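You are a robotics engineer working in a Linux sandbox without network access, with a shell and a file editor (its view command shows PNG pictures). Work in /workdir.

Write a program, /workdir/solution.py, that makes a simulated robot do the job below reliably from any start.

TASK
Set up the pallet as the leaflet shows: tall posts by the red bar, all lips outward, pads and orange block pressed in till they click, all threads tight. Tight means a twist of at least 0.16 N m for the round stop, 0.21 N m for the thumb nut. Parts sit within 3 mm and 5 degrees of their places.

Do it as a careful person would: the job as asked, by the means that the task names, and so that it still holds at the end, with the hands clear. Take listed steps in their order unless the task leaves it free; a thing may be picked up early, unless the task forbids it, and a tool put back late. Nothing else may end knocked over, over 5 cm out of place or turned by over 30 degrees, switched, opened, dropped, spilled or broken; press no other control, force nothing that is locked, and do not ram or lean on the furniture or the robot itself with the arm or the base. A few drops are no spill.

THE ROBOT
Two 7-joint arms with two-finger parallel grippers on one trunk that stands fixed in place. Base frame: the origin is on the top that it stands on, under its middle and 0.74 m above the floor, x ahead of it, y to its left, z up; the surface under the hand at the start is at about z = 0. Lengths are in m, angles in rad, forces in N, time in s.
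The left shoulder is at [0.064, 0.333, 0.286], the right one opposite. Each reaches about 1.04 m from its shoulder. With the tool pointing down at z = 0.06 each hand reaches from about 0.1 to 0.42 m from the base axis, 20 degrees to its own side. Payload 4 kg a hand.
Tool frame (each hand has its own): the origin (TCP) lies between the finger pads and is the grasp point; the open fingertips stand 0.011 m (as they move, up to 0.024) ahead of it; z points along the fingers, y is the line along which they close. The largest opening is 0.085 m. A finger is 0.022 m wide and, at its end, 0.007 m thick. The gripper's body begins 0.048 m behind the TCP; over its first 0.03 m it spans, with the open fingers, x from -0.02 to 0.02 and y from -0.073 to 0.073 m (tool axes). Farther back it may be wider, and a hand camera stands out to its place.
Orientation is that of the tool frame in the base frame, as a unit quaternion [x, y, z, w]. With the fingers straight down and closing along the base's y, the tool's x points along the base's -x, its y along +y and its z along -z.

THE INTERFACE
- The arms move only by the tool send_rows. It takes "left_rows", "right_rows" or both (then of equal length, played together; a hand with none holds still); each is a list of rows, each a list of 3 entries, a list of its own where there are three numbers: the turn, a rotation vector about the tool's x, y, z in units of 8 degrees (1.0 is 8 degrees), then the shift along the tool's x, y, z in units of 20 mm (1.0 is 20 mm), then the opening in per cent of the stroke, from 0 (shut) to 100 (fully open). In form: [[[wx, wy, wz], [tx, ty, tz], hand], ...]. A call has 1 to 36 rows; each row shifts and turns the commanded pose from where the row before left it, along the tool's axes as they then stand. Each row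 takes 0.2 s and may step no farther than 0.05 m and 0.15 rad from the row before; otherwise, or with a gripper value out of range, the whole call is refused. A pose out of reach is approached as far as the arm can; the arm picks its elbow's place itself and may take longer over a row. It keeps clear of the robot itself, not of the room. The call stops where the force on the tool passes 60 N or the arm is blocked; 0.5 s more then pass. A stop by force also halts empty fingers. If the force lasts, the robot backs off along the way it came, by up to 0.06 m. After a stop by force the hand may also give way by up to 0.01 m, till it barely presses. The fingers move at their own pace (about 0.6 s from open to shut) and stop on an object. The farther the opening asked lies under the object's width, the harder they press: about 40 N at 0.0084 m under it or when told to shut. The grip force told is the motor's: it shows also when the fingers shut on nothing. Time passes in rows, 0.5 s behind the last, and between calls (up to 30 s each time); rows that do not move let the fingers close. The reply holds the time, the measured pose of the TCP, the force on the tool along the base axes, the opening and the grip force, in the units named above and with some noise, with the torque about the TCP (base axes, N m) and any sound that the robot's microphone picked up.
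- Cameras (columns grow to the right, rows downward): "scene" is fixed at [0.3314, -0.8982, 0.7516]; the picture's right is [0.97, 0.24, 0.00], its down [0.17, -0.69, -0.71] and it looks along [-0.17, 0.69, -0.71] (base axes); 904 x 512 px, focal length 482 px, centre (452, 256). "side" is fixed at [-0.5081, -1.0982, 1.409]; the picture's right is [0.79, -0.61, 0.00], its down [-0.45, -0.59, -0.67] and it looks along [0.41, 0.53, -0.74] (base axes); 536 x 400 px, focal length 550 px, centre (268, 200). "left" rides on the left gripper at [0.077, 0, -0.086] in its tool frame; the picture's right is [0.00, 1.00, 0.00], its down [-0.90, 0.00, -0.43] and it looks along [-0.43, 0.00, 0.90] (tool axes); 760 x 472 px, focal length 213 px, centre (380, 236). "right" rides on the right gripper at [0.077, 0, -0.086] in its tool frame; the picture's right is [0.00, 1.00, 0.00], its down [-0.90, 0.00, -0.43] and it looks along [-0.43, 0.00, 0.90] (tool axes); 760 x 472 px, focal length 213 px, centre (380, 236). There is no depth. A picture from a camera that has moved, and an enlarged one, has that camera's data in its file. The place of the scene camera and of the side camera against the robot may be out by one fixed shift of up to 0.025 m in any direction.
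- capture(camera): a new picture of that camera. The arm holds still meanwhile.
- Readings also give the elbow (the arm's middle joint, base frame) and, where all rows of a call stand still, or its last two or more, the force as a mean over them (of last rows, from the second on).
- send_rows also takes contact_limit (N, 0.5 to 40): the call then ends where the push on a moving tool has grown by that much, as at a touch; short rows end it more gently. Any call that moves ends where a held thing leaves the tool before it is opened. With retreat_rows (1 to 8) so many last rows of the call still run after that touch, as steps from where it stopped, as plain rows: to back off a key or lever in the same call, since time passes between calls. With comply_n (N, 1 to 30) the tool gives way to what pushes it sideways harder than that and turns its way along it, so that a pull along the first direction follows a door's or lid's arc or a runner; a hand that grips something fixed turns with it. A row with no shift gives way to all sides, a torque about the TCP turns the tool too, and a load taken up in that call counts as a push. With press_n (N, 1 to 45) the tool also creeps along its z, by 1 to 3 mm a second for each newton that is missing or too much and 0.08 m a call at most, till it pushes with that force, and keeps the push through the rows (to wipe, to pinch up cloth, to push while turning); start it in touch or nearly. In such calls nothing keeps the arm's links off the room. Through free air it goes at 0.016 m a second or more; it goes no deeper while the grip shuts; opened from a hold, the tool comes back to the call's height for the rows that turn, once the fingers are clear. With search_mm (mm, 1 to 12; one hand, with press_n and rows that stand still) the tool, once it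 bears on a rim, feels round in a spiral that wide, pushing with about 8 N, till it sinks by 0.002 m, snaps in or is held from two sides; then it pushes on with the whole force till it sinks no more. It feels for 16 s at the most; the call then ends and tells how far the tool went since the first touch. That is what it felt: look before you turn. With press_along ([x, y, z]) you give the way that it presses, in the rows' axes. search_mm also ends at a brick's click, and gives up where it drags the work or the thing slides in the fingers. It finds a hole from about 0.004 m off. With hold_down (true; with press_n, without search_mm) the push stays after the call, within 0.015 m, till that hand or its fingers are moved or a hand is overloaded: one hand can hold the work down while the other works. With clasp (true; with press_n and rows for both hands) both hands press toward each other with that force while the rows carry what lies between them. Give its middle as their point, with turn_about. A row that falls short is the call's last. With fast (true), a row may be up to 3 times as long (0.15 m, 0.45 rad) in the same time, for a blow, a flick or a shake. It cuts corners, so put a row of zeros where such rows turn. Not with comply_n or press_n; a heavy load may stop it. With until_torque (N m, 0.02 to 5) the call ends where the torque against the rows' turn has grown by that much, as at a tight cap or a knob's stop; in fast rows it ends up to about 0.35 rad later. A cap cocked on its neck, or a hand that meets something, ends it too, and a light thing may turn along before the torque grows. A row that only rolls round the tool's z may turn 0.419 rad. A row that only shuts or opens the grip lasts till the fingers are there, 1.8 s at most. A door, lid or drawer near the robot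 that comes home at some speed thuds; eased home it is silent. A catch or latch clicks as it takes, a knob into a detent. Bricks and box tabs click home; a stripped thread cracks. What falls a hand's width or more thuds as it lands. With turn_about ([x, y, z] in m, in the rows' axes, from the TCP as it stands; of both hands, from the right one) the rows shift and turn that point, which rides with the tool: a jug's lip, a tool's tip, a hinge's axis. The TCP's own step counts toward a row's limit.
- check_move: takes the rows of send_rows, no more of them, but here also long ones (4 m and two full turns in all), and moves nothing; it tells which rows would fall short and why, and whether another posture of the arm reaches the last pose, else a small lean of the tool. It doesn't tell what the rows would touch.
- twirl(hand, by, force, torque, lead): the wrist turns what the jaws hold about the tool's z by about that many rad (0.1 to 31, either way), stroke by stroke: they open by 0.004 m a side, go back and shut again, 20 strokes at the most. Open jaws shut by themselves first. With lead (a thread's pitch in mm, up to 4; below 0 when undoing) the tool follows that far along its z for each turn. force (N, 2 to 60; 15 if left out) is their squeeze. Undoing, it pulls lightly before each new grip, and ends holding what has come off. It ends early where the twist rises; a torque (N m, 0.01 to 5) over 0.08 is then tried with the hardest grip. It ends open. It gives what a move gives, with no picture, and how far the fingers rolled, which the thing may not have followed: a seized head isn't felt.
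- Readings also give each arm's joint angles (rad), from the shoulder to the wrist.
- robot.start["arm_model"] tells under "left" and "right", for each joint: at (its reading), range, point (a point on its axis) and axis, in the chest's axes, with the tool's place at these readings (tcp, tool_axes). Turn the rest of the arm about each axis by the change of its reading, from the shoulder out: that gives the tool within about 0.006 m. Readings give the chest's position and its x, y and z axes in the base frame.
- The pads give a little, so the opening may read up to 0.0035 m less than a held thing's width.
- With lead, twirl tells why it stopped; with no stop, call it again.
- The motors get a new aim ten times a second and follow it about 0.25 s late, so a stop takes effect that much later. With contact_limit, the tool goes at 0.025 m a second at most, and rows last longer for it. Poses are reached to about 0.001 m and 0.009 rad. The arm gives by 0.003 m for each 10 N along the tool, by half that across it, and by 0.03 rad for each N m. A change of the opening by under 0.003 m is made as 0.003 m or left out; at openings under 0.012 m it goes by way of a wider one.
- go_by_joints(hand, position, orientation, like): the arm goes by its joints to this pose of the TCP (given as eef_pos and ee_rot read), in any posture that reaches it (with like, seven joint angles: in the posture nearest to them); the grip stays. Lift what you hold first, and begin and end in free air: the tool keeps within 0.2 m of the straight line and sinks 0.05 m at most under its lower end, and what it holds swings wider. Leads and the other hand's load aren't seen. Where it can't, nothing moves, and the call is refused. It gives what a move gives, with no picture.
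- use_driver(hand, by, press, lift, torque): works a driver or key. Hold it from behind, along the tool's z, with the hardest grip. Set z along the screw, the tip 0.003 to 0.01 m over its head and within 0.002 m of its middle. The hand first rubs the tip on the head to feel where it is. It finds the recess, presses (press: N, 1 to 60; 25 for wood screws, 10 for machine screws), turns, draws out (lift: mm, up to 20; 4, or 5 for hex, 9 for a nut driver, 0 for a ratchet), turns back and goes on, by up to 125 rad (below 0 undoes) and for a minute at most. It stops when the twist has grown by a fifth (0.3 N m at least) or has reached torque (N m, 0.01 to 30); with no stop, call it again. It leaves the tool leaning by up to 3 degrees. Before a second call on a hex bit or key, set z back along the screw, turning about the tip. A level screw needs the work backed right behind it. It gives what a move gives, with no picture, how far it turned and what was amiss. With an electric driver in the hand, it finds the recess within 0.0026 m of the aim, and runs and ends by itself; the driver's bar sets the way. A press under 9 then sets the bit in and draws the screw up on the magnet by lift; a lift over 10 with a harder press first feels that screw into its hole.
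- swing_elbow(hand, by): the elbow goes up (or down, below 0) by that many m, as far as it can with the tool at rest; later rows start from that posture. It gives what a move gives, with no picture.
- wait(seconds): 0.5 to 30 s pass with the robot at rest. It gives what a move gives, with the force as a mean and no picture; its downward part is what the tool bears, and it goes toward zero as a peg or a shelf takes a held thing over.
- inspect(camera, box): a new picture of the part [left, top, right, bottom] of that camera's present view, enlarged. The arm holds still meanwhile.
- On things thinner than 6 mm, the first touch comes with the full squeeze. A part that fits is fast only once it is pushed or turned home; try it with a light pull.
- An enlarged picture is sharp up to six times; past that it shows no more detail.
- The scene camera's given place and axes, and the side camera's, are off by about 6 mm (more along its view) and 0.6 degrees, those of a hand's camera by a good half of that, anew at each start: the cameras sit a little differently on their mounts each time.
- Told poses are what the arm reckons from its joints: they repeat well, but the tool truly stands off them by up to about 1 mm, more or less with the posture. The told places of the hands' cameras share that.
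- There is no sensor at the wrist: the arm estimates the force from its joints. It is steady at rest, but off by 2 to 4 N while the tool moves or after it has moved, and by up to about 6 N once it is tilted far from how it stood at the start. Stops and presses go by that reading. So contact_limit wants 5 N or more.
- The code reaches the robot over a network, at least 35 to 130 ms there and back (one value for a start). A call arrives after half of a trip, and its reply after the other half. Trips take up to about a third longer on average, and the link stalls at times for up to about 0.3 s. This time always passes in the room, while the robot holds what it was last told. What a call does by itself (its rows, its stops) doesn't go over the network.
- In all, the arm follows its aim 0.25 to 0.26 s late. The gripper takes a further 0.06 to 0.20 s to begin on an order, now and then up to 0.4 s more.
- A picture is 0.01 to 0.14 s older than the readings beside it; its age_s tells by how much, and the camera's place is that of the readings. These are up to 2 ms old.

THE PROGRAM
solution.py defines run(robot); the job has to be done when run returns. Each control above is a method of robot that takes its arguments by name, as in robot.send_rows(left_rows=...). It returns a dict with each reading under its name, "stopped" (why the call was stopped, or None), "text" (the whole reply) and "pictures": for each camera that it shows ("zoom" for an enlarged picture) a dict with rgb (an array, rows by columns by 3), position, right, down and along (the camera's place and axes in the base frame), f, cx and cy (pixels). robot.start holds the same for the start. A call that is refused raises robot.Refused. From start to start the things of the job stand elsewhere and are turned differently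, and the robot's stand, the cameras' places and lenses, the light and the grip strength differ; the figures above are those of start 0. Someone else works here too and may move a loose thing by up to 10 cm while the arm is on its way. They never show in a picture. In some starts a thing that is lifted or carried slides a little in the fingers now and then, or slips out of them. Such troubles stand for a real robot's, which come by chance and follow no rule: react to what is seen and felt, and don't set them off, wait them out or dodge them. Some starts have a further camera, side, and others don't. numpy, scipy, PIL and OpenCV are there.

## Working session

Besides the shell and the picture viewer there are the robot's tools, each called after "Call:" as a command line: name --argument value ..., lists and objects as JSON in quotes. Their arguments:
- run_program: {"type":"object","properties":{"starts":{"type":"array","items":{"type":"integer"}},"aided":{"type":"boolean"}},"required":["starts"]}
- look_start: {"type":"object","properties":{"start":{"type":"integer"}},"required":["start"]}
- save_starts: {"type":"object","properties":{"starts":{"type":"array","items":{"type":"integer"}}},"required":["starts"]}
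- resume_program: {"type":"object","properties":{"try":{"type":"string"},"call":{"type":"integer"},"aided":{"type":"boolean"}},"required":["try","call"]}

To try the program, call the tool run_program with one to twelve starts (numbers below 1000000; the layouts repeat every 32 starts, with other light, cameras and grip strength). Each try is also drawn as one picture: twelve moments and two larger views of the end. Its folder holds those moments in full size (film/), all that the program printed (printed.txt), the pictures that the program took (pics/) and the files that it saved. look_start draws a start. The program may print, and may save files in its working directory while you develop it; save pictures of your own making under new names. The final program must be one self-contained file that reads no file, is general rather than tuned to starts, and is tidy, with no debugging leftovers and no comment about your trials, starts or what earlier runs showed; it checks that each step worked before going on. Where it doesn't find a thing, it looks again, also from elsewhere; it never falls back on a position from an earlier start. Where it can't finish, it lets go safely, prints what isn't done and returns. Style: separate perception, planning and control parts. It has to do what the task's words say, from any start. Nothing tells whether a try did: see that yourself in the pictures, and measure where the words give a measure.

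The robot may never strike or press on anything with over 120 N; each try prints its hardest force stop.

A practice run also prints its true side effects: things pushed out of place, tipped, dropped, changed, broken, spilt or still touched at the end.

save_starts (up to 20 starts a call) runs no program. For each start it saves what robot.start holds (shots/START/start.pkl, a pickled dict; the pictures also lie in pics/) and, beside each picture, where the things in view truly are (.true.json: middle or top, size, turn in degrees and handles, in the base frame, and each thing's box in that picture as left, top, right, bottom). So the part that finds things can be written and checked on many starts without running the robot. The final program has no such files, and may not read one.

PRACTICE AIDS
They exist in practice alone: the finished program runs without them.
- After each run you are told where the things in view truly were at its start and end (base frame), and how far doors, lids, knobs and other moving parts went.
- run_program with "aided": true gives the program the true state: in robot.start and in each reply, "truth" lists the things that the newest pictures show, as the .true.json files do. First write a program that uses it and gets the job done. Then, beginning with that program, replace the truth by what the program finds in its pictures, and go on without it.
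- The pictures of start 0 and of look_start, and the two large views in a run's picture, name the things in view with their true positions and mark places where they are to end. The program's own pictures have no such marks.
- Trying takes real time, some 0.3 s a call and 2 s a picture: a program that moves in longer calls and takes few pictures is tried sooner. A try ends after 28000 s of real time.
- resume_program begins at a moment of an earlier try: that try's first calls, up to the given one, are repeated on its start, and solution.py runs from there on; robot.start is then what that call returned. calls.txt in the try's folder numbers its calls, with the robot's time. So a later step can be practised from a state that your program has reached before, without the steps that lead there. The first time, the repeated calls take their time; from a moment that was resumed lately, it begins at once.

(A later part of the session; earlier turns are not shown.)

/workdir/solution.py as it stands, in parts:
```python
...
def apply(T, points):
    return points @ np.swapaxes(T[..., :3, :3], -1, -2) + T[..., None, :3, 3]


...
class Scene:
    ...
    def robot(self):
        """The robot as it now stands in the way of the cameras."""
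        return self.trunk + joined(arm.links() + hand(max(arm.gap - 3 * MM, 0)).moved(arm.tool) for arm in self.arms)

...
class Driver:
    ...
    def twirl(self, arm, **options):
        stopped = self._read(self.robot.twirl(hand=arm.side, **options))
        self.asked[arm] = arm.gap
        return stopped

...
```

```bash
cd /workdir && python3 tools/lg.py '015_start11'; python3 tools/lg.py '015_start17'; python3 tools/lg.py '015_start23'; python3 tools/lg.py '015_start30'; ls -la runs/015_start0 runs/015_start2 runs/015_start30; tail -3 runs/015_start30/log.txt
```

```text
## 015_start11
284 found stop 0.76 [172.2 -481.2 17.5][90. 8.8 -141.2] [37, 72, 81]
342 refused it found no way there; nothing moved
347 hop left dq 0.5 dp 0.8 None
387 found stop 0.26 [175.6 -457.6 28.5][90. 23.1 -52.3] [91, 93, 95]
447 plan right [469.9 140.1 50.][90. 0. -45.] cost 17.5 grasp [24.9 7.5 0.][-90. 0. 120.] 0.4 pick 1.3
625 stopped stopped in row 8 (left hand): it sank and bears again, or is held from two sides; the commanded pose is now the measured one 0.0239
627 press 9 {'search_mm': 4} off [0.6 0.4 -1.] [-0.11 0.53 -2.13] stopped in row 8 (left hand): it sank and bears again, or is held from two sides; the commanded pose is now 
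1003 in hand 0.65 134 [1.4 -0.5 0.8 -2.8 50.4 1.3] 27.6
1010 in hand 0.69 137 [-0.3 -0.6 -0.1 -0.9 12.2 2.1] 27.6
1404 stopped stopped in row 8 (left hand): it sank and bears again, or is held from two sides; the commanded pose is now the measured one 0.0345
1405 press 9 {'search_mm': 4} off [-1.1 -0.5 5.5] [0.67 -1.3 -0.82] stopped in row 8 (left hand): it sank and bears again, or is held from two sides; the commanded pose is now
1831 refused it found no way there; nothing moved
1831 refused it found no way there; nothing moved
1831 refused it found no way there; nothing moved
1831 TROUBLE short post no way for the left arm
2021 stopped stopped in row 8 (right hand): it sank and bears again, or is held from two sides; the commanded pose is now the measured one 0.0177
2022 press 9 {'search_mm': 4} off [-0.2 -0.7 1.6] [1.29 0.64 4.28] stopped in row 8 (right hand): it sank and bears again, or is held from two sides; the commanded pose is now
## 015_start17
462 TROUBLE bar the bar has shifted
518 stopped stopped in row 8 (left hand): it sank and bears again, or is held from two sides; the commanded pose is now the measured one 0.0241
520 press 9 {'search_mm': 4} off [0.2 0.1 -0.6] [-0.3 0.53 1.64] stopped in row 8 (left hand): it sank and bears again, or is held from two sides; the commanded pose is now t
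579 stopped stopped in row 8 (right hand): it sank and bears again, or is held from two sides; the commanded pose is now the measured one 0.0278
580 press 9 {'search_mm': 4} off [-0.7 -0.7 5.7] [-1.82 0.42 1.17] stopped in row 8 (right hand): it sank and bears again, or is held from two sides; the commanded pose is no
1702 TROUBLE nut the nut does not get tight
2486 plan right [109.9 99.3 8.][0. 0. 90.] cost 12.1 grasp [0. -1.4 28.9][180. 15. -90.] 0.8 pick 1.4
2486 plan right [109.9 99.3 8.][0. 0. 90.] cost 11.2 grasp [0. -10. 21.7][180. 30. -90.] 0.0 pick 1.0
2486 plan right [292.2 -720.7 9.][-135. -90. 0.] cost 22.0 grasp [0. -15.8 -13.9][-0. 60. 90.] 1.3 pick 3.4
2543 plan right [-9.3 158.9 9.][0. -90. 0.] cost 22.0 grasp [0. -15.8 -13.9][-0. 60. 90.] 1.3 pick 3.4
2618 plan right [292.2 -720.7 9.][-135. -90. 0.] cost 22.0 grasp [0. -15.8 -13.9][-0. 60. 90.] 1.3 pick 3.4
2672 plan right [292.2 -720.7 9.][-135. -90. 0.] cost 22.0 grasp [0. -15.8 -13.9][-0. 60. 90.] 1.3 pick 3.4
2714 in hand 0.67 194 [-0.3 0.4 -0. -0.1 5.2 -0.9] 17.0
2723 plan right [292.9 -720. 8.][0. 0. 90.] cost 11.4 grasp [0. -19. 20.7][180. 45. -90.] 2.5 pick 1.1
2748 in hand 0.67 199 [-3.6 0.2 4.8 -4.7 -33.3 4.9] 16.6
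2748 refused it found no way there; nothing moved
2748 refused it found no way there; nothing moved
2748 refused it found no way there; nothing moved
2748 TROUBLE pad no way for the right arm
2783 confirm pad 0.35 203 [0.3 -0.1 2.2 10. 10.9 0.2]
2783 TROUBLE pad the pad is not where it was
2818 plan right [252.9 -740.2 8.][0. 0. 90.] cost 11.4 grasp [0. -19. 20.7][180. -45. 90.] 2.5 pick 1.1
2830 TROUBLE pad the pad has shifted
2830 plan right [252.9 -740.2 8.][0. 0. 90.] cost 11.4 grasp [0. -19. 20.7][180. 45. -90.] 2.5 pick 1.1
2866 in hand 0.63 214 [-0.1 -0.3 -0. -0.7 10. 2.7] 17.0
## 015_start23
85 calibrated [350.3 -263.1 26.5][-0. -0.1 -87.1] 0.98 [2.8 -0.8 -4. -3.1 0. 6.3]
169 calibrated [351.8 -261.8 26.9][-0.1 -0.1 -87.] 0.96 [3.5 2.1 7.3 -1.3 5.5 0.]
994 stopped stopped in row 8 (right hand): it sank and bears again, or is held from two sides; the commanded pose is now the measured one 0.0276
995 press 9 {'search_mm': 4} off [2.2 0.9 8.2] [-0.66 1. -0.34] stopped in row 8 (right hand): it sank and bears again, or is held from two sides; the commanded pose is now t
1645 TROUBLE nut the nut does not get tight
1842 stopped stopped in row 8 (left hand): it sank and bears again, or is held from two sides; the commanded pose is now the measured one 0.0347
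1844 press 9 {'search_mm': 4} off [0.1 0.1 5.3] [-0.68 1.62 1.18] stopped in row 8 (left hand): it sank and bears again, or is held from two sides; the commanded pose is now t
2182 hop right dq 1.39 dp 237.8 stopped (right hand): the held thing left the tool; the commanded pose is now the measured one
2182 TROUBLE short post the short post is not where it was
2216 plan right [443.4 1.1 17.][135. -90. 0.] cost 10.3 grasp [9.9 0. 8.9][0. -90. 0.] 1.2 pick 0.0
2231 TROUBLE short post the short post has shifted
2231 plan right [456.9 -12.3 12.][0. 0. -45.] cost 10.3 grasp [-12.5 0. 29.2][180. -60. 0.] 1.2 pick 0.6
2231 plan right [443.4 1.1 17.][135. -90. 0.] cost 10.3 grasp [9.9 0. 8.9][0. -90. 0.] 1.2 pick 0.0
2325 refused it found no way there; nothing moved
2325 refused it found no way there; nothing moved
2325 refused it found no way there; nothing moved
2325 TROUBLE short post no way for the right arm
2478 TROUBLE short post the short post is not where it was
## 015_start30
102 calibrated [269.2 -20.6 26.7][-0.1 -0.2 -86.1] 0.97 [4. -0.8 2. -0.8 -3.2 -3.1]
188 calibrated [270.6 -21.3 26.1][-0.1 -0.1 -86.] 0.96 [0.8 -3.4 -7.7 0.3 -2.1 -2.2]
387 TROUBLE block the block has shifted
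411 TROUBLE block the block is not where it was
425 hop right dq 2.53 dp 0.8 None
550 hop left dq 2.45 dp 360.8 stopped (left hand): the held thing left the tool; the commanded pose is now the measured one
550 TROUBLE bar the bar is not where it was
661 TROUBLE bar the bar cannot be set down as it is held
748 stopped stopped in row 8 (right hand): it sank and bears again, or is held from two sides; the commanded pose is now the measured one 0.0241
749 press 9 {'search_mm': 4} off [0.2 0. -0.3] [1.77 0.45 1.44] stopped in row 8 (right hand): it sank and bears again, or is held from two sides; the commanded pose is now t
1213 TROUBLE nut the nut cannot be set down as it is held
1586 in hand 0.63 160 [-0. 0.1 0.1 -0.3 1.3 -0.7] 34.8
1783 plan right [-28.7 111.5 17.][-180. 90. 0.] cost 11.1 grasp [-10.6 0. 23.2][0. 75. 0.] 1.2 pick 0.6
1820 in hand 0.61 167 [-1.5 0.6 9. -9. -52.5 0.7] 33.9
1823 in hand 0.64 168 [0.4 0.2 0. 2.2 -1.7 -1.] 33.9
1827 in hand 0.6 170 [-0.3 0. -0. -0.3 -0.8 0.3] 33.9
1838 stopped stopped in row 8 (right hand): it sank and bears again, or is held from two sides; the commanded pose is now the measured one 0.0339
1840 press 9 {'search_mm': 4} off [-2.1 0. -1.9] [1.63 0.36 1.75] stopped in row 8 (right hand): it sank and bears again, or is held from two sides; the commanded pose is now 
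1846 plan right [-28.7 111.5 17.][-180. 90. 0.] cost 11.1 grasp [-10.6 0. 23.2][0. 75. 0.] 1.2 pick 0.6
1865 TROUBLE tall post the tall post is not where it was
1911 plan right [-28.7 111.5 17.][-180. 90. 0.] cost 11.4 grasp [-35.2 0. 14.5][0. -75. 180.] 2.7 pick 0.3
1986 TROUBLE tall post the tall post has shifted
2088 hop right dq 2.14 dp 242.8 stopped (right hand): the held thing left the tool; the commanded pose is now the measured one
2088 TROUBLE short post the short post is not where it was
2347 hop right dq 0.54 dp 184.8 stopped (right hand): the held thing left the tool; the commanded pose is now the measured one
2347 TROUBLE pad the pad is not where it was
2378 plan right [80.3 111.6 9.][180. -90. 0.] cost 15.6 grasp [0. -17.9 8.5][-90. 90. 0.] 0.0 pick 0.3
2414 in hand 0.7 237 [-0.3 0.1 0. 0.1 -1.4 -0.3] 16.8
2439 press 30 {} off [0.4 -0.1 -1.] [1.44 5.53 26.53] snap None
2446 plan right [80.3 111.6 9.][180. -90. 0.] cost 15.4 grasp [0. -17.9 8.5][-90. -90. 0.] 0.0 pick 0.1
2506 plan right [80.3 111.6 9.][180. -90. 0.] cost 15.4 grasp [0. -17.9 8.5][-90. -90. 0.] 0.0 pick 0.1
2559 confirm pad 0.37 255 [-2.3 -0. -6.5 -0.6 -103.3 0.9]
2559 TROUBLE pad the pad is not where it was
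2656 locate post 0.69 [-0.3 -0.2 -0. 0.6 0.1 0.9]
2674 press 30 {} off [-0.7 -0.3 -7.1] [-6.57 7.93 30.89] snap None
2681 locate post 0.69 [0.5 1.2 0. -0.8 0.1 1.1]
runs/015_start0:
total 1372
drwxr-xr-x  4 agent agent    4096 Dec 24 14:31 .
drwxr-xr-x 37 agent agent    4096 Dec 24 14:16 ..
-rw-r--r--  1 agent agent    1447 Jan  1  1970 calls.txt
drwxr-xr-x  2 agent agent    4096 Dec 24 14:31 film
-rw-r--r--  1 agent agent 1259123 Jan  1  1970 film.png
-rw-r--r--  1 agent agent    1456 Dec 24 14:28 log.txt
drwxr-xr-x  2 agent agent    4096 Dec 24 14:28 pics
-rw-r--r--  1 agent agent       0 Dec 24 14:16 printed.txt
-rw-r--r--  1 agent agent  115191 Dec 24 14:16 solution.py

runs/015_start2:
total 136
drwxr-xr-x  4 agent agent   4096 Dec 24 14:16 .
drwxr-xr-x 37 agent agent   4096 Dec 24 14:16 ..
drwxr-xr-x  2 agent agent   4096 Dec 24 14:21 .link
-rw-r--r--  1 agent agent   1755 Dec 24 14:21 log.txt
drwxr-xr-x  2 agent agent   4096 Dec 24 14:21 pics
-rw-r--r--  1 agent agent      0 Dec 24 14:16 printed.txt
-rw-r--r--  1 agent agent 115191 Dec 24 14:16 solution.py

runs/015_start30:
total 109784
drwxr-xr-x  4 agent agent      4096 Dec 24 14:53 .
drwxr-xr-x 37 agent agent      4096 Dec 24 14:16 ..
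-rw-r--r--  1 agent agent     25341 Jan  1  1970 calls.txt
drwxr-xr-x  2 agent agent      4096 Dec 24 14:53 film
-rw-r--r--  1 agent agent   1304609 Jan  1  1970 film.png
-rw-r--r--  1 agent agent     41295 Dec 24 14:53 log.txt
drwxr-xr-x  2 agent agent     20480 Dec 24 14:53 pics
-rw-r--r--  1 agent agent        22 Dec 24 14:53 printed.txt
-rw-r--r--  1 agent agent 110875859 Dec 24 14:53 rec.pkl
-rw-r--r--  1 agent agent    115191 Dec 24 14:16 solution.py
2686s/2211 hop left dq 0.07 dp 0.8 None
2689s/2212 hop left dq 0.04 dp 0.6 None
2689s/2212 end
```

```bash
cd /workdir && python3 tools/lg.py '015_start23' 985 1800 -a -t | grep -v "^[0-9]* locate" | awk 'NR<=14 || NR%6==0 || /TROUBLE|rose|on seat/' | cut -c1-150; python3 tools/lg.py '015_start17' 1000 1900 -a -t | grep -v "^[0-9]* locate" | awk 'NR%8==0 || /TROUBLE|rose|on seat|press/' | cut -c1-150
```

```text
## 015_start23
989 press 7 {} off [0.5 1.2 15.4] [-0.61 -2.35 10.56] None
994 stopped stopped in row 8 (right hand): it sank and bears again, or is held from two sides; the commanded pose is now the measured one 0.0276
995 press 9 {'search_mm': 4} off [2.2 0.9 8.2] [-0.66 1. -0.34] stopped in row 8 (right hand): it sank and bears again, or is held from two sides; the
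1000 on seat nut 0.93 118 [-0.1 -0. 5.8 -0.3 -0.1 -10.2]
1009 on seat nut 0.92 119 [-0. -0. 6. -1.3 -1.1 -12.4]
1024 twirl None [0.1 0.9 -0.3] 2.5 41.6
1038 twirl None [0.9 0.6 -0.5] 2.5 41.6
1051 twirl None [0.3 0.7 -0.4] 2.5 40.7
1064 twirl None [1.3 0.1 -0.8] 2.5 41.2
1078 twirl None [1.2 0.3 -1.1] 2.5 41.6
1091 twirl None [0.5 0.7 0.2] 2.5 41.6
1104 twirl None [0.2 0.6 -0.1] 2.5 41.2
1117 twirl None [-0.2 0.8 -0.5] 2.5 41.6
1170 twirl None [0.4 0.3 0.1] 2.5 41.2
1240 twirl the twist at the wrist rose to the torque asked for [0.6 1. -0.2] 1.32 41.2
1280 twirl the twist at the wrist rose to the torque asked for [-0.6 0.5 1.] 0.85 42.3
1355 twirl the twist at the wrist rose to the torque asked for [-1.5 -0.4 0.4] 0.37 42.3
1392 twirl the twist at the wrist rose to the torque asked for [-1.6 0.5 0.1] 0.4 42.3
1433 twirl the twist at the wrist rose to the torque asked for [-1.5 0.7 0.3] 0.92 42.3
1496 twirl None [-3.3 1.1 -0.1] 2.5 41.2
1526 twirl the twist at the wrist rose to the torque asked for [-2. 0.4 0.2] 1.55 41.6
1573 twirl the twist at the wrist rose to the torque asked for [-2.1 -0.1 1.1] 0.53 41.6
1597 twirl None [-2.7 0.5 0.1] 2.5 41.6
1642 twirl the twist at the wrist rose to the torque asked for [-2.4 -0.7 -0.6] 0.05 41.6
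1645 TROUBLE nut the nut does not get tight
1646 on seat nut 0.89 120 [0. 0. -0.1 -0.1 -0.1 12.8]
1652 on seat nut 0.89 121 [-0. -0. 0. -1.2 -0.6 9.8]
1730 twirl the twist at the wrist rose to the torque asked for [-0.2 -0.5 0.4] 0.61 41.6
1744 twirl the twist at the wrist rose to the torque asked for [0.8 0.2 -0.] 0.1 41.6
1747 on seat nut 0.88 122 [-0. -0. -0. -0.7 -0.1 -24.7]
1768 in hand 0.93 125 [-0. -0.3 -0.1 -0.3 -3.2 3.3] 34.0
1008 twirl the twist at the wrist rose to the torque asked for [0. 0.8 0.1] 0.22 41.4
1022 twirl the twist at the wrist rose to the torque asked for [0.3 0.5 -0.1] 0.36 42.2
1026 on seat nut 0.82 115 [0.1 0. -0.1 1.1 -0.6 143.4]
1042 descent None [-0.4 0.6 -0. 1. -2. -3.9] [0.6 -0.6 1.9]
1064 press 7 {} off [0.3 -0.3 5.8] [-0.32 0.66 4.4] None
1066 press 7 {} off [0.3 -0.3 5.8] [0.1 1.1 7.21] None
1073 on seat nut 0.9 122 [0.1 -0.1 5.7 0.6 -0.5 790.3]
1092 on seat nut 0.92 123 [-0. 0.1 5.8 0.1 -0. 8.6]
1199 twirl None [-1.7 -0.1 -1.1] 2.5 41.1
1315 twirl None [-2.6 -1. -0.4] 2.17 40.7
1383 twirl the twist at the wrist rose to the torque asked for [-0.3 0.2 -1.] 0.36 42.5
1456 twirl None [-1.7 0.5 0.8] 2.5 42.5
1578 twirl None [-1.9 1.4 0.9] 2.5 41.4
1702 TROUBLE nut the nut does not get tight
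1704 on seat nut 0.88 124 [0. 0.1 -0.2 -0.2 -0.4 -1.5]
1708 on seat nut 0.88 125 [0.1 0.1 -0. 0.1 0.4 0.3]
1746 twirl the twist at the wrist rose to the torque asked for [-1.2 0.3 0.5] 0.61 41.4
1795 twirl the twist at the wrist rose to the torque asked for [-0.2 -0.1 -0.5] 0.11 41.4
1813 twirl None [-2.2 -0.4 0.4] 2.49 40.7
1896 twirl the twist at the wrist rose to the torque asked for [-0.4 -0.6 0.5] 0.66 41.4
```

```bash
cd /workdir && grep -h "twirl" runs/015_start23/log.txt | sed -n '10,75p' | sed 's/the twist at the wrist rose to the torque asked for/ROSE/; s/\/[0-9]* twirl//' | cut -c1-70 | paste - - | column -t -s$'\t'; grep -n "twirl" runs/015_start23/calls.txt | sed -n '20,22p'
```

```text
314:314 810.7 s twirl
316:316 826.3 s twirl
318:318 842.5 s twirlbash: column: command not found
```

```bash
cd /workdir && grep -h "twirl" runs/015_start23/log.txt | sed -n '1,85p' | sed 's/the twist at the wrist rose to the torque asked for/ROSE/; s/\/[0-9]* twirl//' | tr -s ' ' | cut -c1-50 | paste - - - 
```

```text
540s None [-0.5 -0.1 -0. ] 2.5 41.2 	553s None [-0.5 -0.1 -0.5] 2.5 41.2 	567s None [-0.3 0.1 -0.9] 2.5 41.6 
580s None [-0.7 -0.5 1.1] 2.5 42.1 	593s None [-0. 0.3 -1.5] 2.5 41.2 	606s None [-0.7 -0.3 0.4] 2.5 41.2 
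620s None [-0.4 0. 0.2] 2.5 41.6 	633s None [-0.5 -0.1 0.2] 2.5 42.1 	647s None [-0.5 -0.1 0.1] 2.5 41.6 
660s None [-0.5 0.1 -0. ] 2.5 41.2 	673s None [-0.2 0.2 -1. ] 2.49 41.6 	687s None [-0.2 0.5 0.7] 2.5 42.1 
700s None [-1. -0.5 1. ] 2.5 41.6 	713s None [-1.1 -0.6 -1. ] 2.5 41.2 	726s None [-0.7 -0.7 -0.3] 2.5 41.6 
746s ROSE [-1.1 0.2 0.5] 0.51 42.3 	757s None [-0.9 -0.3 0.3] 2.5 41.6 	773s None [-0.7 -0.3 -0.7] 2.5 41.6 
788s None [-0.3 1.2 -0.3] 2.5 40.7 	811s None [-0.2 0.5 -0.5] 2.53 41.6 	826s None [-0.3 0.2 -0.8] 2.49 40.7 
842s ROSE [-0.4 0.4 -1. ] 0.11 41.6 	862s None [-0.5 0.6 -0.1] 2.58 41.6 	885s None [-0.1 0.8 -0.1] 2.58 41.6 
911s ROSE [-0.5 0.7 -0.5] 1.22 41.6 	928s ROSE [-0.2 0.2 0.5] 0.69 41.6 	1024s None [ 0.1 0.9 -0.3] 2.5 41.6 
1038s None [ 0.9 0.6 -0.5] 2.5 41.6 	1051s None [ 0.3 0.7 -0.4] 2.5 40.7 	1064s None [ 1.3 0.1 -0.8] 2.5 41.2 
1078s None [ 1.2 0.3 -1.1] 2.5 41.6 	1091s None [0.5 0.7 0.2] 2.5 41.6 	1104s None [ 0.2 0.6 -0.1] 2.5 41.2 
1117s None [-0.2 0.8 -0.5] 2.5 41.6 	1130s None [ 0.4 0.5 -1.1] 2.5 42.1 	1143s None [0. 0.9 0.7] 2.5 42.1 
1156s None [0.3 0.5 0.3] 2.5 41.2 	1170s None [0.4 0.3 0.1] 2.5 41.2 	1183s None [ 0.6 0.2 -0.1] 2.5 42.1 
1196s None [-0.3 1.2 0.1] 2.5 42.1 	1209s None [-0.2 1.1 0. ] 2.5 41.6 	1240s ROSE [ 0.6 1. -0.2] 1.32 41.2 
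1260s None [-0.4 0.6 -1.2] 2.61 42.1 	1280s ROSE [-0.6 0.5 1. ] 0.85 42.3 	1300s None [-0.6 0.8 0. ] 2.52 41.6 
1314s None [-0.1 -0.1 0. ] 2.5 41.6 	1337s None [-1.3 0.3 0. ] 2.56 41.6 	1355s ROSE [-1.5 -0.4 0.4] 0.37 42.3 
1375s None [-0.9 -0.2 -0.3] 2.48 42.3 	1392s ROSE [-1.6 0.5 0.1] 0.4 42.3 	1414s None [-0.8 0.4 -0.1] 2.52 42.3 
1433s ROSE [-1.5 0.7 0.3] 0.92 42.3 	1444s None [-1.1 -0.2 0.3] 2.49 41.2 	1468s None [-1.2 -0.1 0.3] 2.58 41.2 
1481s None [-2.8 0.8 1.2] 2.49 41.2 	1496s None [-3.3 1.1 -0.1] 2.5 41.2 	1526s ROSE [-2. 0.4 0.2] 1.55 41.6 
1538s None [-3. 0.9 0.2] 2.5 41.2 	1553s None [-3.6 1.2 0.6] 2.5 41.2 	1573s ROSE [-2.1 -0.1 1.1] 0.53 41.6 
1584s None [-3. 0.7 0.2] 2.5 41.6 	1597s None [-2.7 0.5 0.1] 2.5 41.6 	1611s None [-3.2 0.8 0.4] 2.49 41.6 
1626s None [-3.3 0.8 1. ] 2.5 41.6 	1642s ROSE [-2.4 -0.7 -0.6] 0.05 41.6 	1668s None [0.9 0.7 0.5] 2.5 41.6 
1690s None [1.7 0.6 0.4] 2.54 41.6 	1712s None [1.1 1. 0.2] 2.56 41.6 	1730s ROSE [-0.2 -0.5 0.4] 0.61 41.6 
1744s ROSE [ 0.8 0.2 -0. ] 0.1 41.6 	1884s None [0.5 1.9 0.4] 2.49 51.5 	1897s None [0.2 2.7 0.6] 2.5 51.5 
1910s None [0.5 1.7 0.1] 2.49 51.5 	1923s None [ 0.2 2.8 -0.3] 2.5 51.5 	1937s None [ 0.5 1.5 -0.2] 2.5 51.5 
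1950s None [ 0.3 2.4 -0.9] 2.49 51.5 	1963s None [ 0.2 2.1 -1.4] 2.5 52.0 	1977s None [0.3 1.6 1. ] 2.5 51.5 
1990s None [ 0.4 2.3 -0.8] 2.5 51.5 	2003s None [ 0.2 1.7 -0.6] 2.5 52.0 	2020s ROSE [-1.1 -1. -0.8] 0.18 51.5 
2033s ROSE [-0.2 0.3 -0.2] 0.17 51.5 		
```

```bash
cd /workdir && sed -n '300,312p' runs/015_start23/calls.txt; cat exp/lib.py | head -40
```

```text
300 700.0 s twirl
301 704.4 s send_rows
302 713.2 s twirl
303 717.6 s send_rows
304 726.5 s twirl
305 731.0 s send_rows
306 746.1 s twirl
307 747.7 s send_rows
308 757.1 s twirl
309 761.7 s send_rows
310 772.6 s twirl
311 777.2 s send_rows
312 788.1 s twirl
import pickle,time
np.set_printoptions(precision=4,suppress=True,linewidth=160)
CAM=pose([0.077,0,-0.086],np.c_[[0,1,0],[-0.9026,0,-0.4305],[-0.4305,0,0.9026]])
def down(yaw=0,pitch=0,roll=0):
    return rot(Z*yaw)@rot(-Y*pitch)@rot(X*roll)@np.diag([-1.,1,-1])
class Rb:
    def __init__(s,robot):
        s.r=robot; s.last=robot.start; s.grip={'left':100,'right':100}; s.data=[]
        s.k={h:Kinematics(robot.start['arm_model'][h],np.array(robot.start['chest position'])) for h in SIDES}
    def T(s,h): return pose(s.last[h+'_eef_pos'],Rotation.from_quat(s.last[h+'_ee_rot']).as_matrix())
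    def q(s,h): return np.array(s.last[h+'_joint angles'])
    def rows(s,h,T,step=0.04,rstep=0.13):
        T0=s.T(h);rv=Rotation.from_matrix(T0[:3,:3].T@T[:3,:3]).as_rotvec();d=T[:3,3]-T0[:3,3]
        n=int(max(1,np.ceil(np.linalg.norm(d)/step),np.ceil(np.linalg.norm(rv)/rstep)))
        return [[list(rv/n/np.radians(8)),list((T0[:3,:3]@rot(rv*i/n)).T@d/n/0.02),s.grip[h]] for i in range(n)]
    def line(s,h,T,step=0.04,still=0,**k):
        rows=s.rows(h,T,step)+[[[0,0,0],[0,0,0],s.grip[h]]]*still
        while rows:
            s.last=s.r.send_rows(**{h+'_rows':rows[:36]},**k); rows=rows[36:]
        return s.last
    def hand(s,h,gap,n=1):
        s.grip[h]=float(np.clip(gap/0.085*100,0,100))
        s.last=s.r.send_rows(**{h+'_rows':[[[0,0,0],[0,0,0],s.grip[h]]]*n}); return s.last
    def ik(s,h,T,sw=(0,.2,-.2,.4,-.4)):
        q,ok=s.k[h].solve(np.repeat(T[None],len(sw),0),np.array(sw,float))
        return q[ok.argmax()] if ok.any() else None
    def jump(s,h,T,sw=(0,.2,-.2,.4,-.4),verbose=False):
        q=s.ik(h,T,sw)
        if q is None: print('no ik',h,T[:3,3]); return False
        t=s.last['time_s'];w=time.time()
        try: s.last=s.r.go_by_joints(hand=h,position=list(T[:3,3]),orientation=list(Rotation.from_matrix(T[:3,:3]).as_quat()),like=list(q))
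        except s.r.Refused as e: print('refused',h,T[:3,3],e); return False
        if verbose or s.last['stopped']: print('jump',h,T[:3,3],'stopped',s.last['stopped'],'dq',s.q(h)-q,'dp',(s.T(h)-T)[:3,3]*1e3,'dang',angle_between(s.T(h),T),'t',s.last['time_s']-t,time.time()-w)
        return True
    def zoom(s,h,P,half,name):
        d=apply(inverse(s.T(h)@CAM),np.array([P],float))[0]
        u=380+213*d[0]/d[2]; v=236+213*d[1]/d[2]; r=213*half/d[2]
        box=[int(max(0,u-r*1.6)),int(max(0,v-r)),int(min(760,u+r*1.6)),int(min(472,v+r))]
        o=s.r.inspect(camera=h,box=box)['pictures']['zoom']
        s.data.append(dict(name=name,side=h,pic=o,last={k:v for k,v in s.last.items() if k!='pictures'},box=box))
```

```bash
cd /workdir && cat > /tmp/e6.py <<'EOF'
import numpy as np
from scipy.spatial.transform import Rotation
np.set_printoptions(precision=3,suppress=True,linewidth=200)
F=open('log.txt','w')
def P(*a): print(*a,file=F,flush=True)
def run(robot):
    s=robot.start
    h=min(('left','right'),key=lambda h:s[h+'_eef_pos'][2])
    P(h,[k for k in s])
    R0=Rotation.from_quat(s[h+'_ee_rot'])
    last=[s]
    def send(rows,**k):
        last[0]=robot.send_rows(**{h+'_rows':rows},**k); return last[0]
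    def row(a,g): return [[0,0,a/np.radians(8)],[0,0,0],g]
    def state(tag,n=1):
        r=last[0]; tq=[r[h+'_wrist_torque'][2]]
        for _ in range(n-1):
            r=robot.wait(seconds=0.5); tq.append(r[h+'_wrist_torque'][2])
        P(tag,'t',round(r['time_s'],1),'ang',round((R0.inv()*Rotation.from_quat(r[h+'_ee_rot'])).as_rotvec()[2],3),'tq',np.array(tq),'F',np.array(r[h+'_force']),'gap',r[h+'_finger_gap'],r[h+'_finger_force'],r.get('heard',''),last[0]['stopped'])
    state('start',6)
    P(robot.wait(seconds=0.5)['text'])
    for rep in range(2):
        send([row(0,0)]); state('shut',4)
        for k in range(14):
            send([row(0.1,0)]); state('turn')
        state('held',6)
        send([row(0,49)]); state('open',6)
        send([row(-0.35,49)]*4); state('back',3)
    send([row(0,0)]); state('shut',4)
    for k in range(20):
        send([row(-0.02,0)]); state('undo',2)
    send([row(0,49)]); state('open',4)
EOF
cp /tmp/e6.py solution.py; cp /tmp/e6.py exp/e6.py
```

```text
(no output)
```

Call:
resume_program --try "015_start23" --call 305

```text
start 23: the program ran to its end; ended at 849 s after 118 calls; force stops 0; side effects: none; picture: runs/016_start23/film.png
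truly, at the start (base frame, m): pallet deck middle [0.351, -0.262, 0.03], turned -87.0 degrees; tall post middle [0.092, -0.623, 0.042], turned -177.0 degrees; tall post middle [0.095, -0.528, 0.042], turned -179.0 degrees; short post middle [0.305, -0.648, 0.031], turned 95.0 degrees; short post middle [0.37, -0.546, 0.017], turned -13.0 degrees; end bar middle [0.157, -0.018, 0.024], turned -78.0 degrees; rest pad middle [0.299, -0.05, 0.009], turned -155.0 degrees; rest pad middle [0.364, 0.029, 0.009], turned 145.0 degrees; rest pad middle [0.431, 0.088, 0.009], turned -79.0 degrees; rest pad middle [0.222, 0.13, 0.015], turned 90.0 degrees; data block middle [0.136, 0.229, 0.01], turned 86.0 degrees; round stop middle [0.024, 0.132, 0.018], turned 101.0 degrees; thumb nut middle [0.283, 0.017, 0.009], turned -99.0 degrees; thumb nut middle [0.276, 0.168, 0.009], turned 140.0 degrees; pad board middle [0.16, 0.055, 0.007], turned 90.0 degrees; post holder middle [0.222, -0.534, 0.009], turned 89.0 degrees
truly, at the end (base frame, m): pallet deck middle [0.351, -0.262, 0.03], turned -87.0 degrees; tall post middle [0.092, -0.623, 0.042], turned -177.0 degrees; tall post middle [0.095, -0.528, 0.042], turned -179.0 degrees; short post middle [0.305, -0.648, 0.031], turned 95.0 degrees; short post middle [0.37, -0.546, 0.017], turned -13.0 degrees; end bar middle [0.345, -0.134, 0.036], turned -87.0 degrees; rest pad middle [0.299, -0.05, 0.009], turned -155.0 degrees; rest pad middle [0.364, 0.029, 0.009], turned 145.0 degrees; rest pad middle [0.431, 0.088, 0.009], turned -79.0 degrees; rest pad middle [0.222, 0.13, 0.015], turned 90.0 degrees; data block middle [0.351, -0.254, 0.028], turned 93.0 degrees; round stop middle [0.024, 0.132, 0.018], turned 101.0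 degrees; thumb nut middle [0.372, -0.132, 0.054], turned 83.0 degrees; thumb nut middle [0.276, 0.168, 0.009], turned 140.0 degrees; pad board middle [0.16, 0.055, 0.007], turned 90.0 degrees; post holder middle [0.222, -0.534, 0.009], turned 89.0 degrees
```

```bash
cd /workdir && cat runs/016_start23/log.txt | tr -s ' ' | cut -c1-330 | sed 's/ None$//'
```

```text
left ['stopped', 'text', 'time_s', 'left_eef_pos', 'left_ee_rot', 'left_force', 'left_wrist_torque', 'left_finger_gap', 'left_finger_force', 'left_joint angles', 'left_elbow', 'right_eef_pos', 'right_ee_rot', 'right_force', 'right_wrist_torque', 'right_finger_gap', 'right_finger_force', 'right_joint angles', 'right_elbow', "left
start t 736.4 ang -0.0 tq [ 0. -0.04 -0.04 -0.03 -0.04 -0.04] F [0.4 0.7 0.8] gap 0.0416 0.1
time_s: 737.5
left_eef_pos: [0.3733, -0.1319, 0.0761]
left_ee_rot: [0.988, 0.156, 0.0, 0.004]
left_force: [0.4, 0.6, 0.8]
left_mean force: [0.37, 0.54, 0.78]
left_wrist_torque: [-0.11, 0.04, -0.03]
left_finger_gap: 0.0416
left_finger_force: 0.0
left_joint angles: [1.049, 0.81, 0.141, 1.414, -0.133, 0.918, -1.183]
left_elbow: [0.217, 0.068, 0.5752]
right_eef_pos: [0.5722, -0.3287, 0.6824]
right_ee_rot: [-0.534, 0.614, -0.382, 0.437]
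right_force: [1.1, 0.5, -1.0]
right_mean force: [1.08, 0.54, -0.98]
right_wrist_torque: [-0.1, -0.08, 0.2]
right_finger_gap: 0.034
right_finger_force: 0.1
right_joint angles: [0.01, -0.199, 0.005, 1.499, 0.014, 0.602, -1.719]
right_elbow: [-0.0229, -0.3359, 0.6979]
chest position: [0.0002, -0.0002, 0.2857]
chest axes: [[1.0, 0.0, 0.0], [0.0, 1.0, 0.0], [0.0, 0.0, 1.0]]
head pan, tilt: [-0.625, 1.201]
shut t 742.1 ang -0.0 tq [-0.01 -0.02 -0.02 -0.01] F [0.3 1.1 0.9] gap 0.0281 28.5
turn t 742.9 ang 0.101 tq [0.18] F [-0.5 1.6 1.9] gap 0.0281 29.1
turn t 743.7 ang 0.199 tq [0.1] F [-0.6 -0.1 1.4] gap 0.0281 29.0
turn t 744.5 ang 0.299 tq [0.22] F [-0.1 -0.8 1.4] gap 0.0281 28.6
turn t 745.3 ang 0.393 tq [0.1] F [-0.9 1.5 2. ] gap 0.0281 28.6
turn t 746.1 ang 0.489 tq [0.21] F [ 1.5 -0.6 0.5] gap 0.0281 28.8
turn t 746.9 ang 0.59 tq [0.22] F [ 0.2 -0.5 0.9] gap 0.0281 29.4
turn t 747.7 ang 0.7 tq [0.14] F [0. 0.6 1.2] gap 0.0276 28.9
turn t 748.5 ang 0.792 tq [0.25] F [-2.5 0. 0.9] gap 0.0269 28.7
turn t 749.3 ang 0.893 tq [0.34] F [ 0.1 -0.2 0.6] gap 0.0271 28.9
turn t 750.1 ang 0.99 tq [0.33] F [0. 1. 1.7] gap 0.0271 28.8
turn t 750.9 ang 1.088 tq [0.33] F [-0.5 -0.7 0.1] gap 0.0276 28.8
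turn t 751.8 ang 1.191 tq [0.2] F [0.5 0.9 0.4] gap 0.0281 28.8
turn t 752.7 ang 1.299 tq [0.14] F [-1.1 -2.8 0.2] gap 0.0281 28.7
turn t 753.5 ang 1.395 tq [-0.03] F [-2.4 -1.6 0.7] gap 0.0276 28.7
held t 759.0 ang 1.4 tq [-0.03 -0.22 -0.16 -0.08 -0.2 -0.15] F [-2.2 -1.8 0.3] gap 0.0276 28.6
open t 765.7 ang 1.4 tq [-0.03 -0.05 -0.04 -0.04 -0.04 -0.04] F [0.2 0.5 0.2] gap 0.0416 0.0
back t 769.5 ang -0.002 tq [-0.02 -0.01 -0.01] F [-0.5 0.3 1.1] gap 0.0416 0.0
shut t 774.0 ang -0.004 tq [-0.01 0.01 -0.05 0.16] F [-0.8 0.4 1.2] gap 0.0271 29.0
turn t 774.8 ang 0.093 tq [0.24] F [0.8 0.6 1.4] gap 0.0276 29.1
turn t 775.6 ang 0.195 tq [0.2] F [ 0.4 -0.7 1.1] gap 0.0281 28.6
turn t 776.4 ang 0.293 tq [0.14] F [0. 0.3 0.3] gap 0.0281 28.7
turn t 777.3 ang 0.401 tq [0.07] F [0. 0.8 1.3] gap 0.0271 28.5
turn t 778.1 ang 0.489 tq [0.28] F [-0.1 1.2 1.6] gap 0.0271 29.5
turn t 778.9 ang 0.59 tq [0.29] F [-0.2 1. 0.4] gap 0.0276 29.1
turn t 779.7 ang 0.695 tq [0.17] F [ 0.7 -0.3 1.3] gap 0.0281 28.8
turn t 780.5 ang 0.796 tq [0.21] F [-0.7 0.2 0.7] gap 0.0281 28.5
turn t 781.4 ang 0.895 tq [0.19] F [0.7 1.8 1.3] gap 0.0276 29.0
turn t 782.2 ang 0.994 tq [0.18] F [-0.3 0.9 1.6] gap 0.0271 28.5
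turn t 783.0 ang 1.086 tq [0.37] F [-0.3 -0.1 0.6] gap 0.0276 28.6
turn t 783.8 ang 1.193 tq [0.24] F [-0.9 -1.3 2.4] gap 0.0281 29.3
turn t 784.6 ang 1.291 tq [0.19] F [-0.3 -1.5 1.5] gap 0.0281 29.6
turn t 785.4 ang 1.395 tq [0.22] F [-0.5 -1.6 2.2] gap 0.0276 29.0
held t 791.1 ang 1.4 tq [0.22 0.3 0.2 0.21 0.26 0.21] F [0.4 0.3 2.3] gap 0.0276 28.2
open t 797.6 ang 1.4 tq [0.17 0.18 0.17 0.18 0.18 0.18] F [-0.1 -0.1 2.2] gap 0.0416 0.1
back t 801.6 ang 0.0 tq [0.13 0.19 0.18] F [0. 0.7 1.3] gap 0.0416 0.0
shut t 806.6 ang -0.002 tq [0.1 0.22 0.16 0.35] F [-1. 1.3 2.7] gap 0.0271 28.7
undo t 808.5 ang -0.02 tq [0.05 0.23] F [-0.5 0.4 1. ] gap 0.0271 28.9
undo t 810.4 ang -0.036 tq [-0.02 0.04] F [-0.6 -0.1 1.3] gap 0.0271 28.8
undo t 812.3 ang -0.057 tq [-0.12 -0.02] F [ 0.8 -0.5 0.3] gap 0.0271 28.7
undo t 814.2 ang -0.075 tq [0. 0.09] F [0.2 0.3 0.5] gap 0.0271 29.0
undo t 816.1 ang -0.096 tq [-0.2 0.07] F [-0.5 0.6 1.3] gap 0.0271 28.8
undo t 818.0 ang -0.112 tq [-0.25 -0.15] F [0.5 0.4 1.8] gap 0.0271 28.8
undo t 819.9 ang -0.136 tq [-0.26 -0.01] F [1. 0. 0.8] gap 0.0271 29.0
undo t 821.8 ang -0.155 tq [-0.25 -0.07] F [1. 0.8 1.2] gap 0.0271 29.0
undo t 823.7 ang -0.173 tq [-0.25 -0.06] F [1.5 0.9 1.2] gap 0.0271 28.9
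undo t 825.6 ang -0.199 tq [-0.19 -0.18] F [-0.3 0.2 1.6] gap 0.0271 28.8
undo t 827.5 ang -0.213 tq [-0.17 -0.07] F [0.2 1. 0.6] gap 0.0271 28.9
undo t 829.4 ang -0.238 tq [-0.15 -0.08] F [-0.7 1.2 2.3] gap 0.0271 29.1
undo t 831.3 ang -0.254 tq [-0.25 -0.16] F [0.6 1.1 0.7] gap 0.0271 29.2
undo t 833.2 ang -0.279 tq [-0.1 -0.09] F [-0.8 1.7 2.1] gap 0.0271 29.2
undo t 835.1 ang -0.301 tq [-0.05 0.13] F [-0.6 1.3 1.8] gap 0.0271 28.7
undo t 837.0 ang -0.313 tq [-0.05 0.04] F [0.1 0.6 0.9] gap 0.0271 28.1
undo t 838.9 ang -0.34 tq [-0.04 0.13] F [1. 0.7 0.1] gap 0.0271 28.8
undo t 841.0 ang -0.359 tq [0.01 0.03] F [ 0.2 -0.1 -0.2] gap 0.0271 28.6
undo t 843.0 ang -0.375 tq [0.01 0.07] F [0.2 0.6 0.6] gap 0.0271 28.5
undo t 845.0 ang -0.4 tq [-0.04 -0.01] F [-0.5 0.8 1.1] gap 0.0271 28.5
open t 849.3 ang -0.4 tq [0.03 0.03 0.03 0.03] F [-0.4 1. 0.7] gap 0.0412 0.0
```

```bash
cd /workdir && cat > exp/e7.py <<'EOF'
import numpy as np
from scipy.spatial.transform import Rotation
np.set_printoptions(precision=2,suppress=True,linewidth=200)
F=open('log.txt','w')
def P(*a): print(*a,file=F,flush=True)
def run(robot):
    s=robot.start
    h=min(('left','right'),key=lambda h:s[h+'_eef_pos'][2])
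    R0=Rotation.from_quat(s[h+'_ee_rot']); p0=np.array(s[h+'_eef_pos'])
    last=[s]
    def send(rows,**k):
        last[0]=robot.send_rows(**{h+'_rows':rows},**k); return last[0]
    def row(a,g): return [[0,0,a/np.radians(8)],[0,0,0],g]
    def ang(): return (R0.inv()*Rotation.from_quat(last[0][h+'_ee_rot'])).as_rotvec()[2]
    def home(to=0):
        R=Rotation.from_quat(last[0][h+'_ee_rot']); d=R.inv().apply(p0-np.array(last[0][h+'_eef_pos']))
        send([[[0,0,0],list(d/0.02),49]])
        a=to-ang(); n=int(abs(a)/0.4)+1
        send([row(a/n,49)]*n)
    def tw(by,tq,force=18,show=False):
        t=last[0]['time_s']
        last[0]=r=robot.twirl(hand=h,by=by,force=force,torque=tq,lead=1.0)
        if show: P([l for l in r['text'].split('\n') if not l.startswith(('left','right','chest','head'))])
        out=f"{'R' if 'rose to' in str(r['stopped']) else ('-' if r['stopped'] is None else r['stopped'])}{ang():.2f}/{r['time_s']-t:.0f}s{r.get('heard','')}"
        home(); return out
    def own(n=12,step=0.17):
        send([row(0,0)]); tq=[];g=[]
        for k in range(n):
            r=send([row(step,0)]); tq.append(r[h+'_wrist_torque'][2]); g.append(r[h+'_finger_gap']*1e3)
        send([row(0,49)]); home()
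        P('own',np.array(tq),'mean',round(np.mean(tq),3),np.array(g).round(1))
    def undo(n):
        for _ in range(n):
            home(2.4); send([row(0,0)]); send([row(-0.4,0)]*6); send([row(0,49)])
    undo(9)
    own(); own()
    for tq in (0.2,0.26): P('loose',tq,[tw(2.4,tq,show=k==0) for k in range(3)])
    undo(6)
    for tq in (0.2,0.26): P('loose',tq,[tw(2.4,tq) for k in range(3)])
    P('down',[tw(2.4,0.3,show=True) for k in range(3)])
    for tq in (0.26,0.3,0.35): P('tight',tq,[tw(2.4,tq) for k in range(5)])
    for tq in (0.3,0.42): P('tight hard',tq,[tw(2.4,tq,60) for k in range(4)])
    own(); own()
    for tq in (0.3,0.36,0.42,0.5):
        out=[]
        for k in range(4):
            send([row(0,0)]); r=send([row(0.08,0)]*25,until_torque=tq); out.append((round(ang(),2),bool(r['stopped']))); send([row(0,49)]); home()
        P('until',tq,out)
EOF
cp exp/e7.py solution.py
```

```text
(no output)
```

Call:
resume_program --try "015_start23" --call 305

```text
start 23: the program ran to its end; ended at 1570 s after 333 calls; force stops 0; side effects: none; picture: runs/017_start23/film.png
truly, at the start (base frame, m): pallet deck middle [0.351, -0.262, 0.03], turned -87.0 degrees; tall post middle [0.092, -0.623, 0.042], turned -177.0 degrees; tall post middle [0.095, -0.528, 0.042], turned -179.0 degrees; short post middle [0.305, -0.648, 0.031], turned 95.0 degrees; short post middle [0.37, -0.546, 0.017], turned -13.0 degrees; end bar middle [0.157, -0.018, 0.024], turned -78.0 degrees; rest pad middle [0.299, -0.05, 0.009], turned -155.0 degrees; rest pad middle [0.364, 0.029, 0.009], turned 145.0 degrees; rest pad middle [0.431, 0.088, 0.009], turned -79.0 degrees; rest pad middle [0.222, 0.13, 0.015], turned 90.0 degrees; data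 block middle [0.136, 0.229, 0.01], turned 86.0 degrees; round stop middle [0.024, 0.132, 0.018], turned 101.0 degrees; thumb nut middle [0.283, 0.017, 0.009], turned -99.0 degrees; thumb nut middle [0.276, 0.168, 0.009], turned 140.0 degrees; pad board middle [0.16, 0.055, 0.007], turned 90.0 degrees; post holder middle [0.222, -0.534, 0.009], turned 89.0 degrees
truly, at the end (base frame, m): pallet deck middle [0.338, -0.261, 0.03], turned -80.0 degrees; tall post middle [0.092, -0.623, 0.042], turned -177.0 degrees; tall post middle [0.095, -0.528, 0.042], turned -179.0 degrees; short post middle [0.305, -0.648, 0.031], turned 95.0 degrees; short post middle [0.37, -0.546, 0.017], turned -13.0 degrees; end bar middle [0.316, -0.135, 0.036], turned -80.0 degrees; rest pad middle [0.299, -0.05, 0.009], turned -155.0 degrees; rest pad middle [0.364, 0.029, 0.009], turned 145.0 degrees; rest pad middle [0.431, 0.088, 0.009], turned -79.0 degrees; rest pad middle [0.222, 0.13, 0.015], turned 90.0 degrees; data block middle [0.336, -0.253, 0.028], turned 100.0 degrees; round stop middle [0.024, 0.132, 0.018], turned 101.0 degrees; thumb nut middle [0.343, -0.13, 0.054], turned 60.0 degrees; thumb nut middle [0.276, 0.168, 0.009], turned 140.0 degrees; pad board middle [0.16, 0.055, 0.007], turned 90.0 degrees; post holder middle [0.222, -0.534, 0.009], turned 89.0 degrees
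```

```bash
cd /workdir && cat runs/017_start23/log.txt | tr -s ' ' | cut -c1-420 | sed 's/np.float64//g'
```

```text
own [ 0.02 -0.01 -0.06 0.08 -0.02 -0.07 0.03 0.1 -0.01 0.04 0. -0.02] mean 0.007 [27.1 27.1 27.1 27.1 27.1 27.1 27.1 27.1 27.1 27.1 27.1 27.1]
own [ 0. 0.17 0.06 0.11 0.14 0.1 0.14 0.07 0.15 0.28 0.14 -0.02] mean 0.112 [27.1 27.1 27.1 27.1 27.1 27.1 27.1 27.1 27.1 27.1 27.1 27.1]
['time_s: 845.6', 'fingers rolled: 2.409', 'strokes: 2']
loose 0.2 ['-2.40/10s', '-2.40/9s', '-2.40/9s']
['time_s: 881.5', 'fingers rolled: 2.409', 'strokes: 2']
loose 0.26 ['-2.40/8s', '-2.40/8s', '-2.40/8s']
loose 0.2 ['-2.40/8s', '-2.40/9s', '-2.40/9s']
loose 0.26 ['-2.40/9s', '-2.40/9s', '-2.40/8s']
['time_s: 1039.3', 'fingers rolled: 2.409', 'strokes: 2']
['time_s: 1051.3', 'fingers rolled: 2.409', 'strokes: 2']
['time_s: 1067.1', 'fingers rolled: 0.297', 'strokes: 2', 'stopped: the twist at the wrist rose to the torque asked for']
down ['-2.40/8s', '-2.40/8s', 'R0.32/12s']
tight 0.26 ['R0.25/12s', 'R0.30/12s', 'R0.32/12s', 'R0.04/12s', 'R0.01/11s']
tight 0.3 ['R0.40/13s', 'R0.04/12s', '-2.40/17s', 'R-0.01/12s', '-2.40/10s']
tight 0.35 ['-2.38/18s', '-2.40/11s', 'R0.60/13s', 'R0.60/14s', 'R0.05/12s']
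tight hard 0.3 ['R0.05/13s', 'R0.05/13s', 'R0.10/13s', 'R0.08/13s']
tight hard 0.42 ['R0.62/15s', '-2.46/18s', 'R0.13/13s', '-2.47/18s']
own [0.5 0.3 0.09 0.52 0.36 0.05 0.38 0.37 0.05 0.25 0.26 0.13] mean 0.272 [27.6 28.1 27.6 27.6 28.3 28.1 27.6 28.3 28.1 27.6 28.3 28.1]
own [0.58 0.29 0.17 0.57 0.29 0.08 0.23 0.3 0.24 0.35 0.33 0.24] mean 0.306 [27.6 28.1 27.6 27.6 28.3 28.1 27.6 28.3 28.3 27.6 28.3 28.3]
until 0.3 [((0.09), True), ((0.14), True), ((0.15), True), ((0.11), True)]
until 0.36 [((0.12), True), ((0.14), True), ((0.15), True), ((0.14), True)]
until 0.42 [((0.15), True), ((0.23), True), ((0.16), True), ((0.2), True)]
until 0.5 [((2.0), False), ((1.99), False), ((0.92), True), ((1.99), False)]
```

```bash
cd /workdir && python3 - <<'EOF'
s=open('exp/e7.py').read()
s=s[:s.index('    undo(9)')]+'''    P([tw(0.8,0.36,60) for k in range(3)])
'''
open('solution.py','w').write(s)
EOF
```

```text
(no output)
```

Call:
resume_program --try "015_start23" --call 305

```text
start 23: the program ran to its end; ended at 773 s after 9 calls; force stops 0; side effects: none; picture: runs/018_start23/film.png
truly, at the start (base frame, m): pallet deck middle [0.351, -0.262, 0.03], turned -87.0 degrees; tall post middle [0.092, -0.623, 0.042], turned -177.0 degrees; tall post middle [0.095, -0.528, 0.042], turned -179.0 degrees; short post middle [0.305, -0.648, 0.031], turned 95.0 degrees; short post middle [0.37, -0.546, 0.017], turned -13.0 degrees; end bar middle [0.157, -0.018, 0.024], turned -78.0 degrees; rest pad middle [0.299, -0.05, 0.009], turned -155.0 degrees; rest pad middle [0.364, 0.029, 0.009], turned 145.0 degrees; rest pad middle [0.431, 0.088, 0.009], turned -79.0 degrees; rest pad middle [0.222, 0.13, 0.015], turned 90.0 degrees; data block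 middle [0.136, 0.229, 0.01], turned 86.0 degrees; round stop middle [0.024, 0.132, 0.018], turned 101.0 degrees; thumb nut middle [0.283, 0.017, 0.009], turned -99.0 degrees; thumb nut middle [0.276, 0.168, 0.009], turned 140.0 degrees; pad board middle [0.16, 0.055, 0.007], turned 90.0 degrees; post holder middle [0.222, -0.534, 0.009], turned 89.0 degrees
truly, at the end (base frame, m): pallet deck middle [0.351, -0.262, 0.03], turned -87.0 degrees; tall post middle [0.092, -0.623, 0.042], turned -177.0 degrees; tall post middle [0.095, -0.528, 0.042], turned -179.0 degrees; short post middle [0.305, -0.648, 0.031], turned 95.0 degrees; short post middle [0.37, -0.546, 0.017], turned -13.0 degrees; end bar middle [0.345, -0.134, 0.036], turned -87.0 degrees; rest pad middle [0.299, -0.05, 0.009], turned -155.0 degrees; rest pad middle [0.364, 0.029, 0.009], turned 145.0 degrees; rest pad middle [0.431, 0.088, 0.009], turned -79.0 degrees; rest pad middle [0.222, 0.13, 0.015], turned 90.0 degrees; data block middle [0.351, -0.254, 0.028], turned 93.0 degrees; round stop middle [0.024, 0.132, 0.018], turned 101.0 degrees; thumb nut middle [0.372, -0.132, 0.054], turned 67.0 degrees; thumb nut middle [0.276, 0.168, 0.009], turned 140.0 degrees; pad board middle [0.16, 0.055, 0.007], turned 90.0 degrees; post holder middle [0.222, -0.534, 0.009], turned 89.0 degrees
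```

```bash
cd /workdir && cat runs/018_start23/log.txt; grep -c . runs/018_start23/calls.txt
```

```text
['-0.80/7s', 'R0.42/14s', 'R0.50/14s']
314
```

```bash
cd /workdir && python3 - <<'EOF'
s=open('exp/e7.py').read()
s=s[:s.index('    undo(9)')]+'''    P([tw(0.8,0.3,60) for k in range(2)])
    P([tw(1.1,0.6,60) for k in range(2)])
    P([tw(0.8,0.3,60) for k in range(1)])
'''
open('solution.py','w').write(s)
EOF
```

```text
(no output)
```

Call:
resume_program --try "015_start23" --call 305

```text
start 23: the program ran to its end; ended at 791 s after 15 calls; force stops 0; side effects: none; picture: runs/019_start23/film.png
truly, at the start (base frame, m): pallet deck middle [0.351, -0.262, 0.03], turned -87.0 degrees; tall post middle [0.092, -0.623, 0.042], turned -177.0 degrees; tall post middle [0.095, -0.528, 0.042], turned -179.0 degrees; short post middle [0.305, -0.648, 0.031], turned 95.0 degrees; short post middle [0.37, -0.546, 0.017], turned -13.0 degrees; end bar middle [0.157, -0.018, 0.024], turned -78.0 degrees; rest pad middle [0.299, -0.05, 0.009], turned -155.0 degrees; rest pad middle [0.364, 0.029, 0.009], turned 145.0 degrees; rest pad middle [0.431, 0.088, 0.009], turned -79.0 degrees; rest pad middle [0.222, 0.13, 0.015], turned 90.0 degrees; data block middle [0.136, 0.229, 0.01], turned 86.0 degrees; round stop middle [0.024, 0.132, 0.018], turned 101.0 degrees; thumb nut middle [0.283, 0.017, 0.009], turned -99.0 degrees; thumb nut middle [0.276, 0.168, 0.009], turned 140.0 degrees; pad board middle [0.16, 0.055, 0.007], turned 90.0 degrees; post holder middle [0.222, -0.534, 0.009], turned 89.0 degrees
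truly, at the end (base frame, m): pallet deck middle [0.351, -0.262, 0.03], turned -87.0 degrees; tall post middle [0.092, -0.623, 0.042], turned -177.0 degrees; tall post middle [0.095, -0.528, 0.042], turned -179.0 degrees; short post middle [0.305, -0.648, 0.031], turned 95.0 degrees; short post middle [0.37, -0.546, 0.017], turned -13.0 degrees; end bar middle [0.345, -0.134, 0.036], turned -87.0 degrees; rest pad middle [0.299, -0.05, 0.009], turned -155.0 degrees; rest pad middle [0.364, 0.029, 0.009], turned 145.0 degrees; rest pad middle [0.431, 0.088, 0.009], turned -79.0 degrees; rest pad middle [0.222, 0.13, 0.015], turned 90.0 degrees; data block middle [0.351, -0.254, 0.028], turned 93.0 degrees; round stop middle [0.024, 0.132, 0.018], turned 101.0 degrees; thumb nut middle [0.372, -0.132, 0.054], turned 65.0 degrees; thumb nut middle [0.276, 0.168, 0.009], turned 140.0 degrees; pad board middle [0.16, 0.055, 0.007], turned 90.0 degrees; post holder middle [0.222, -0.534, 0.009], turned 89.0 degrees
```

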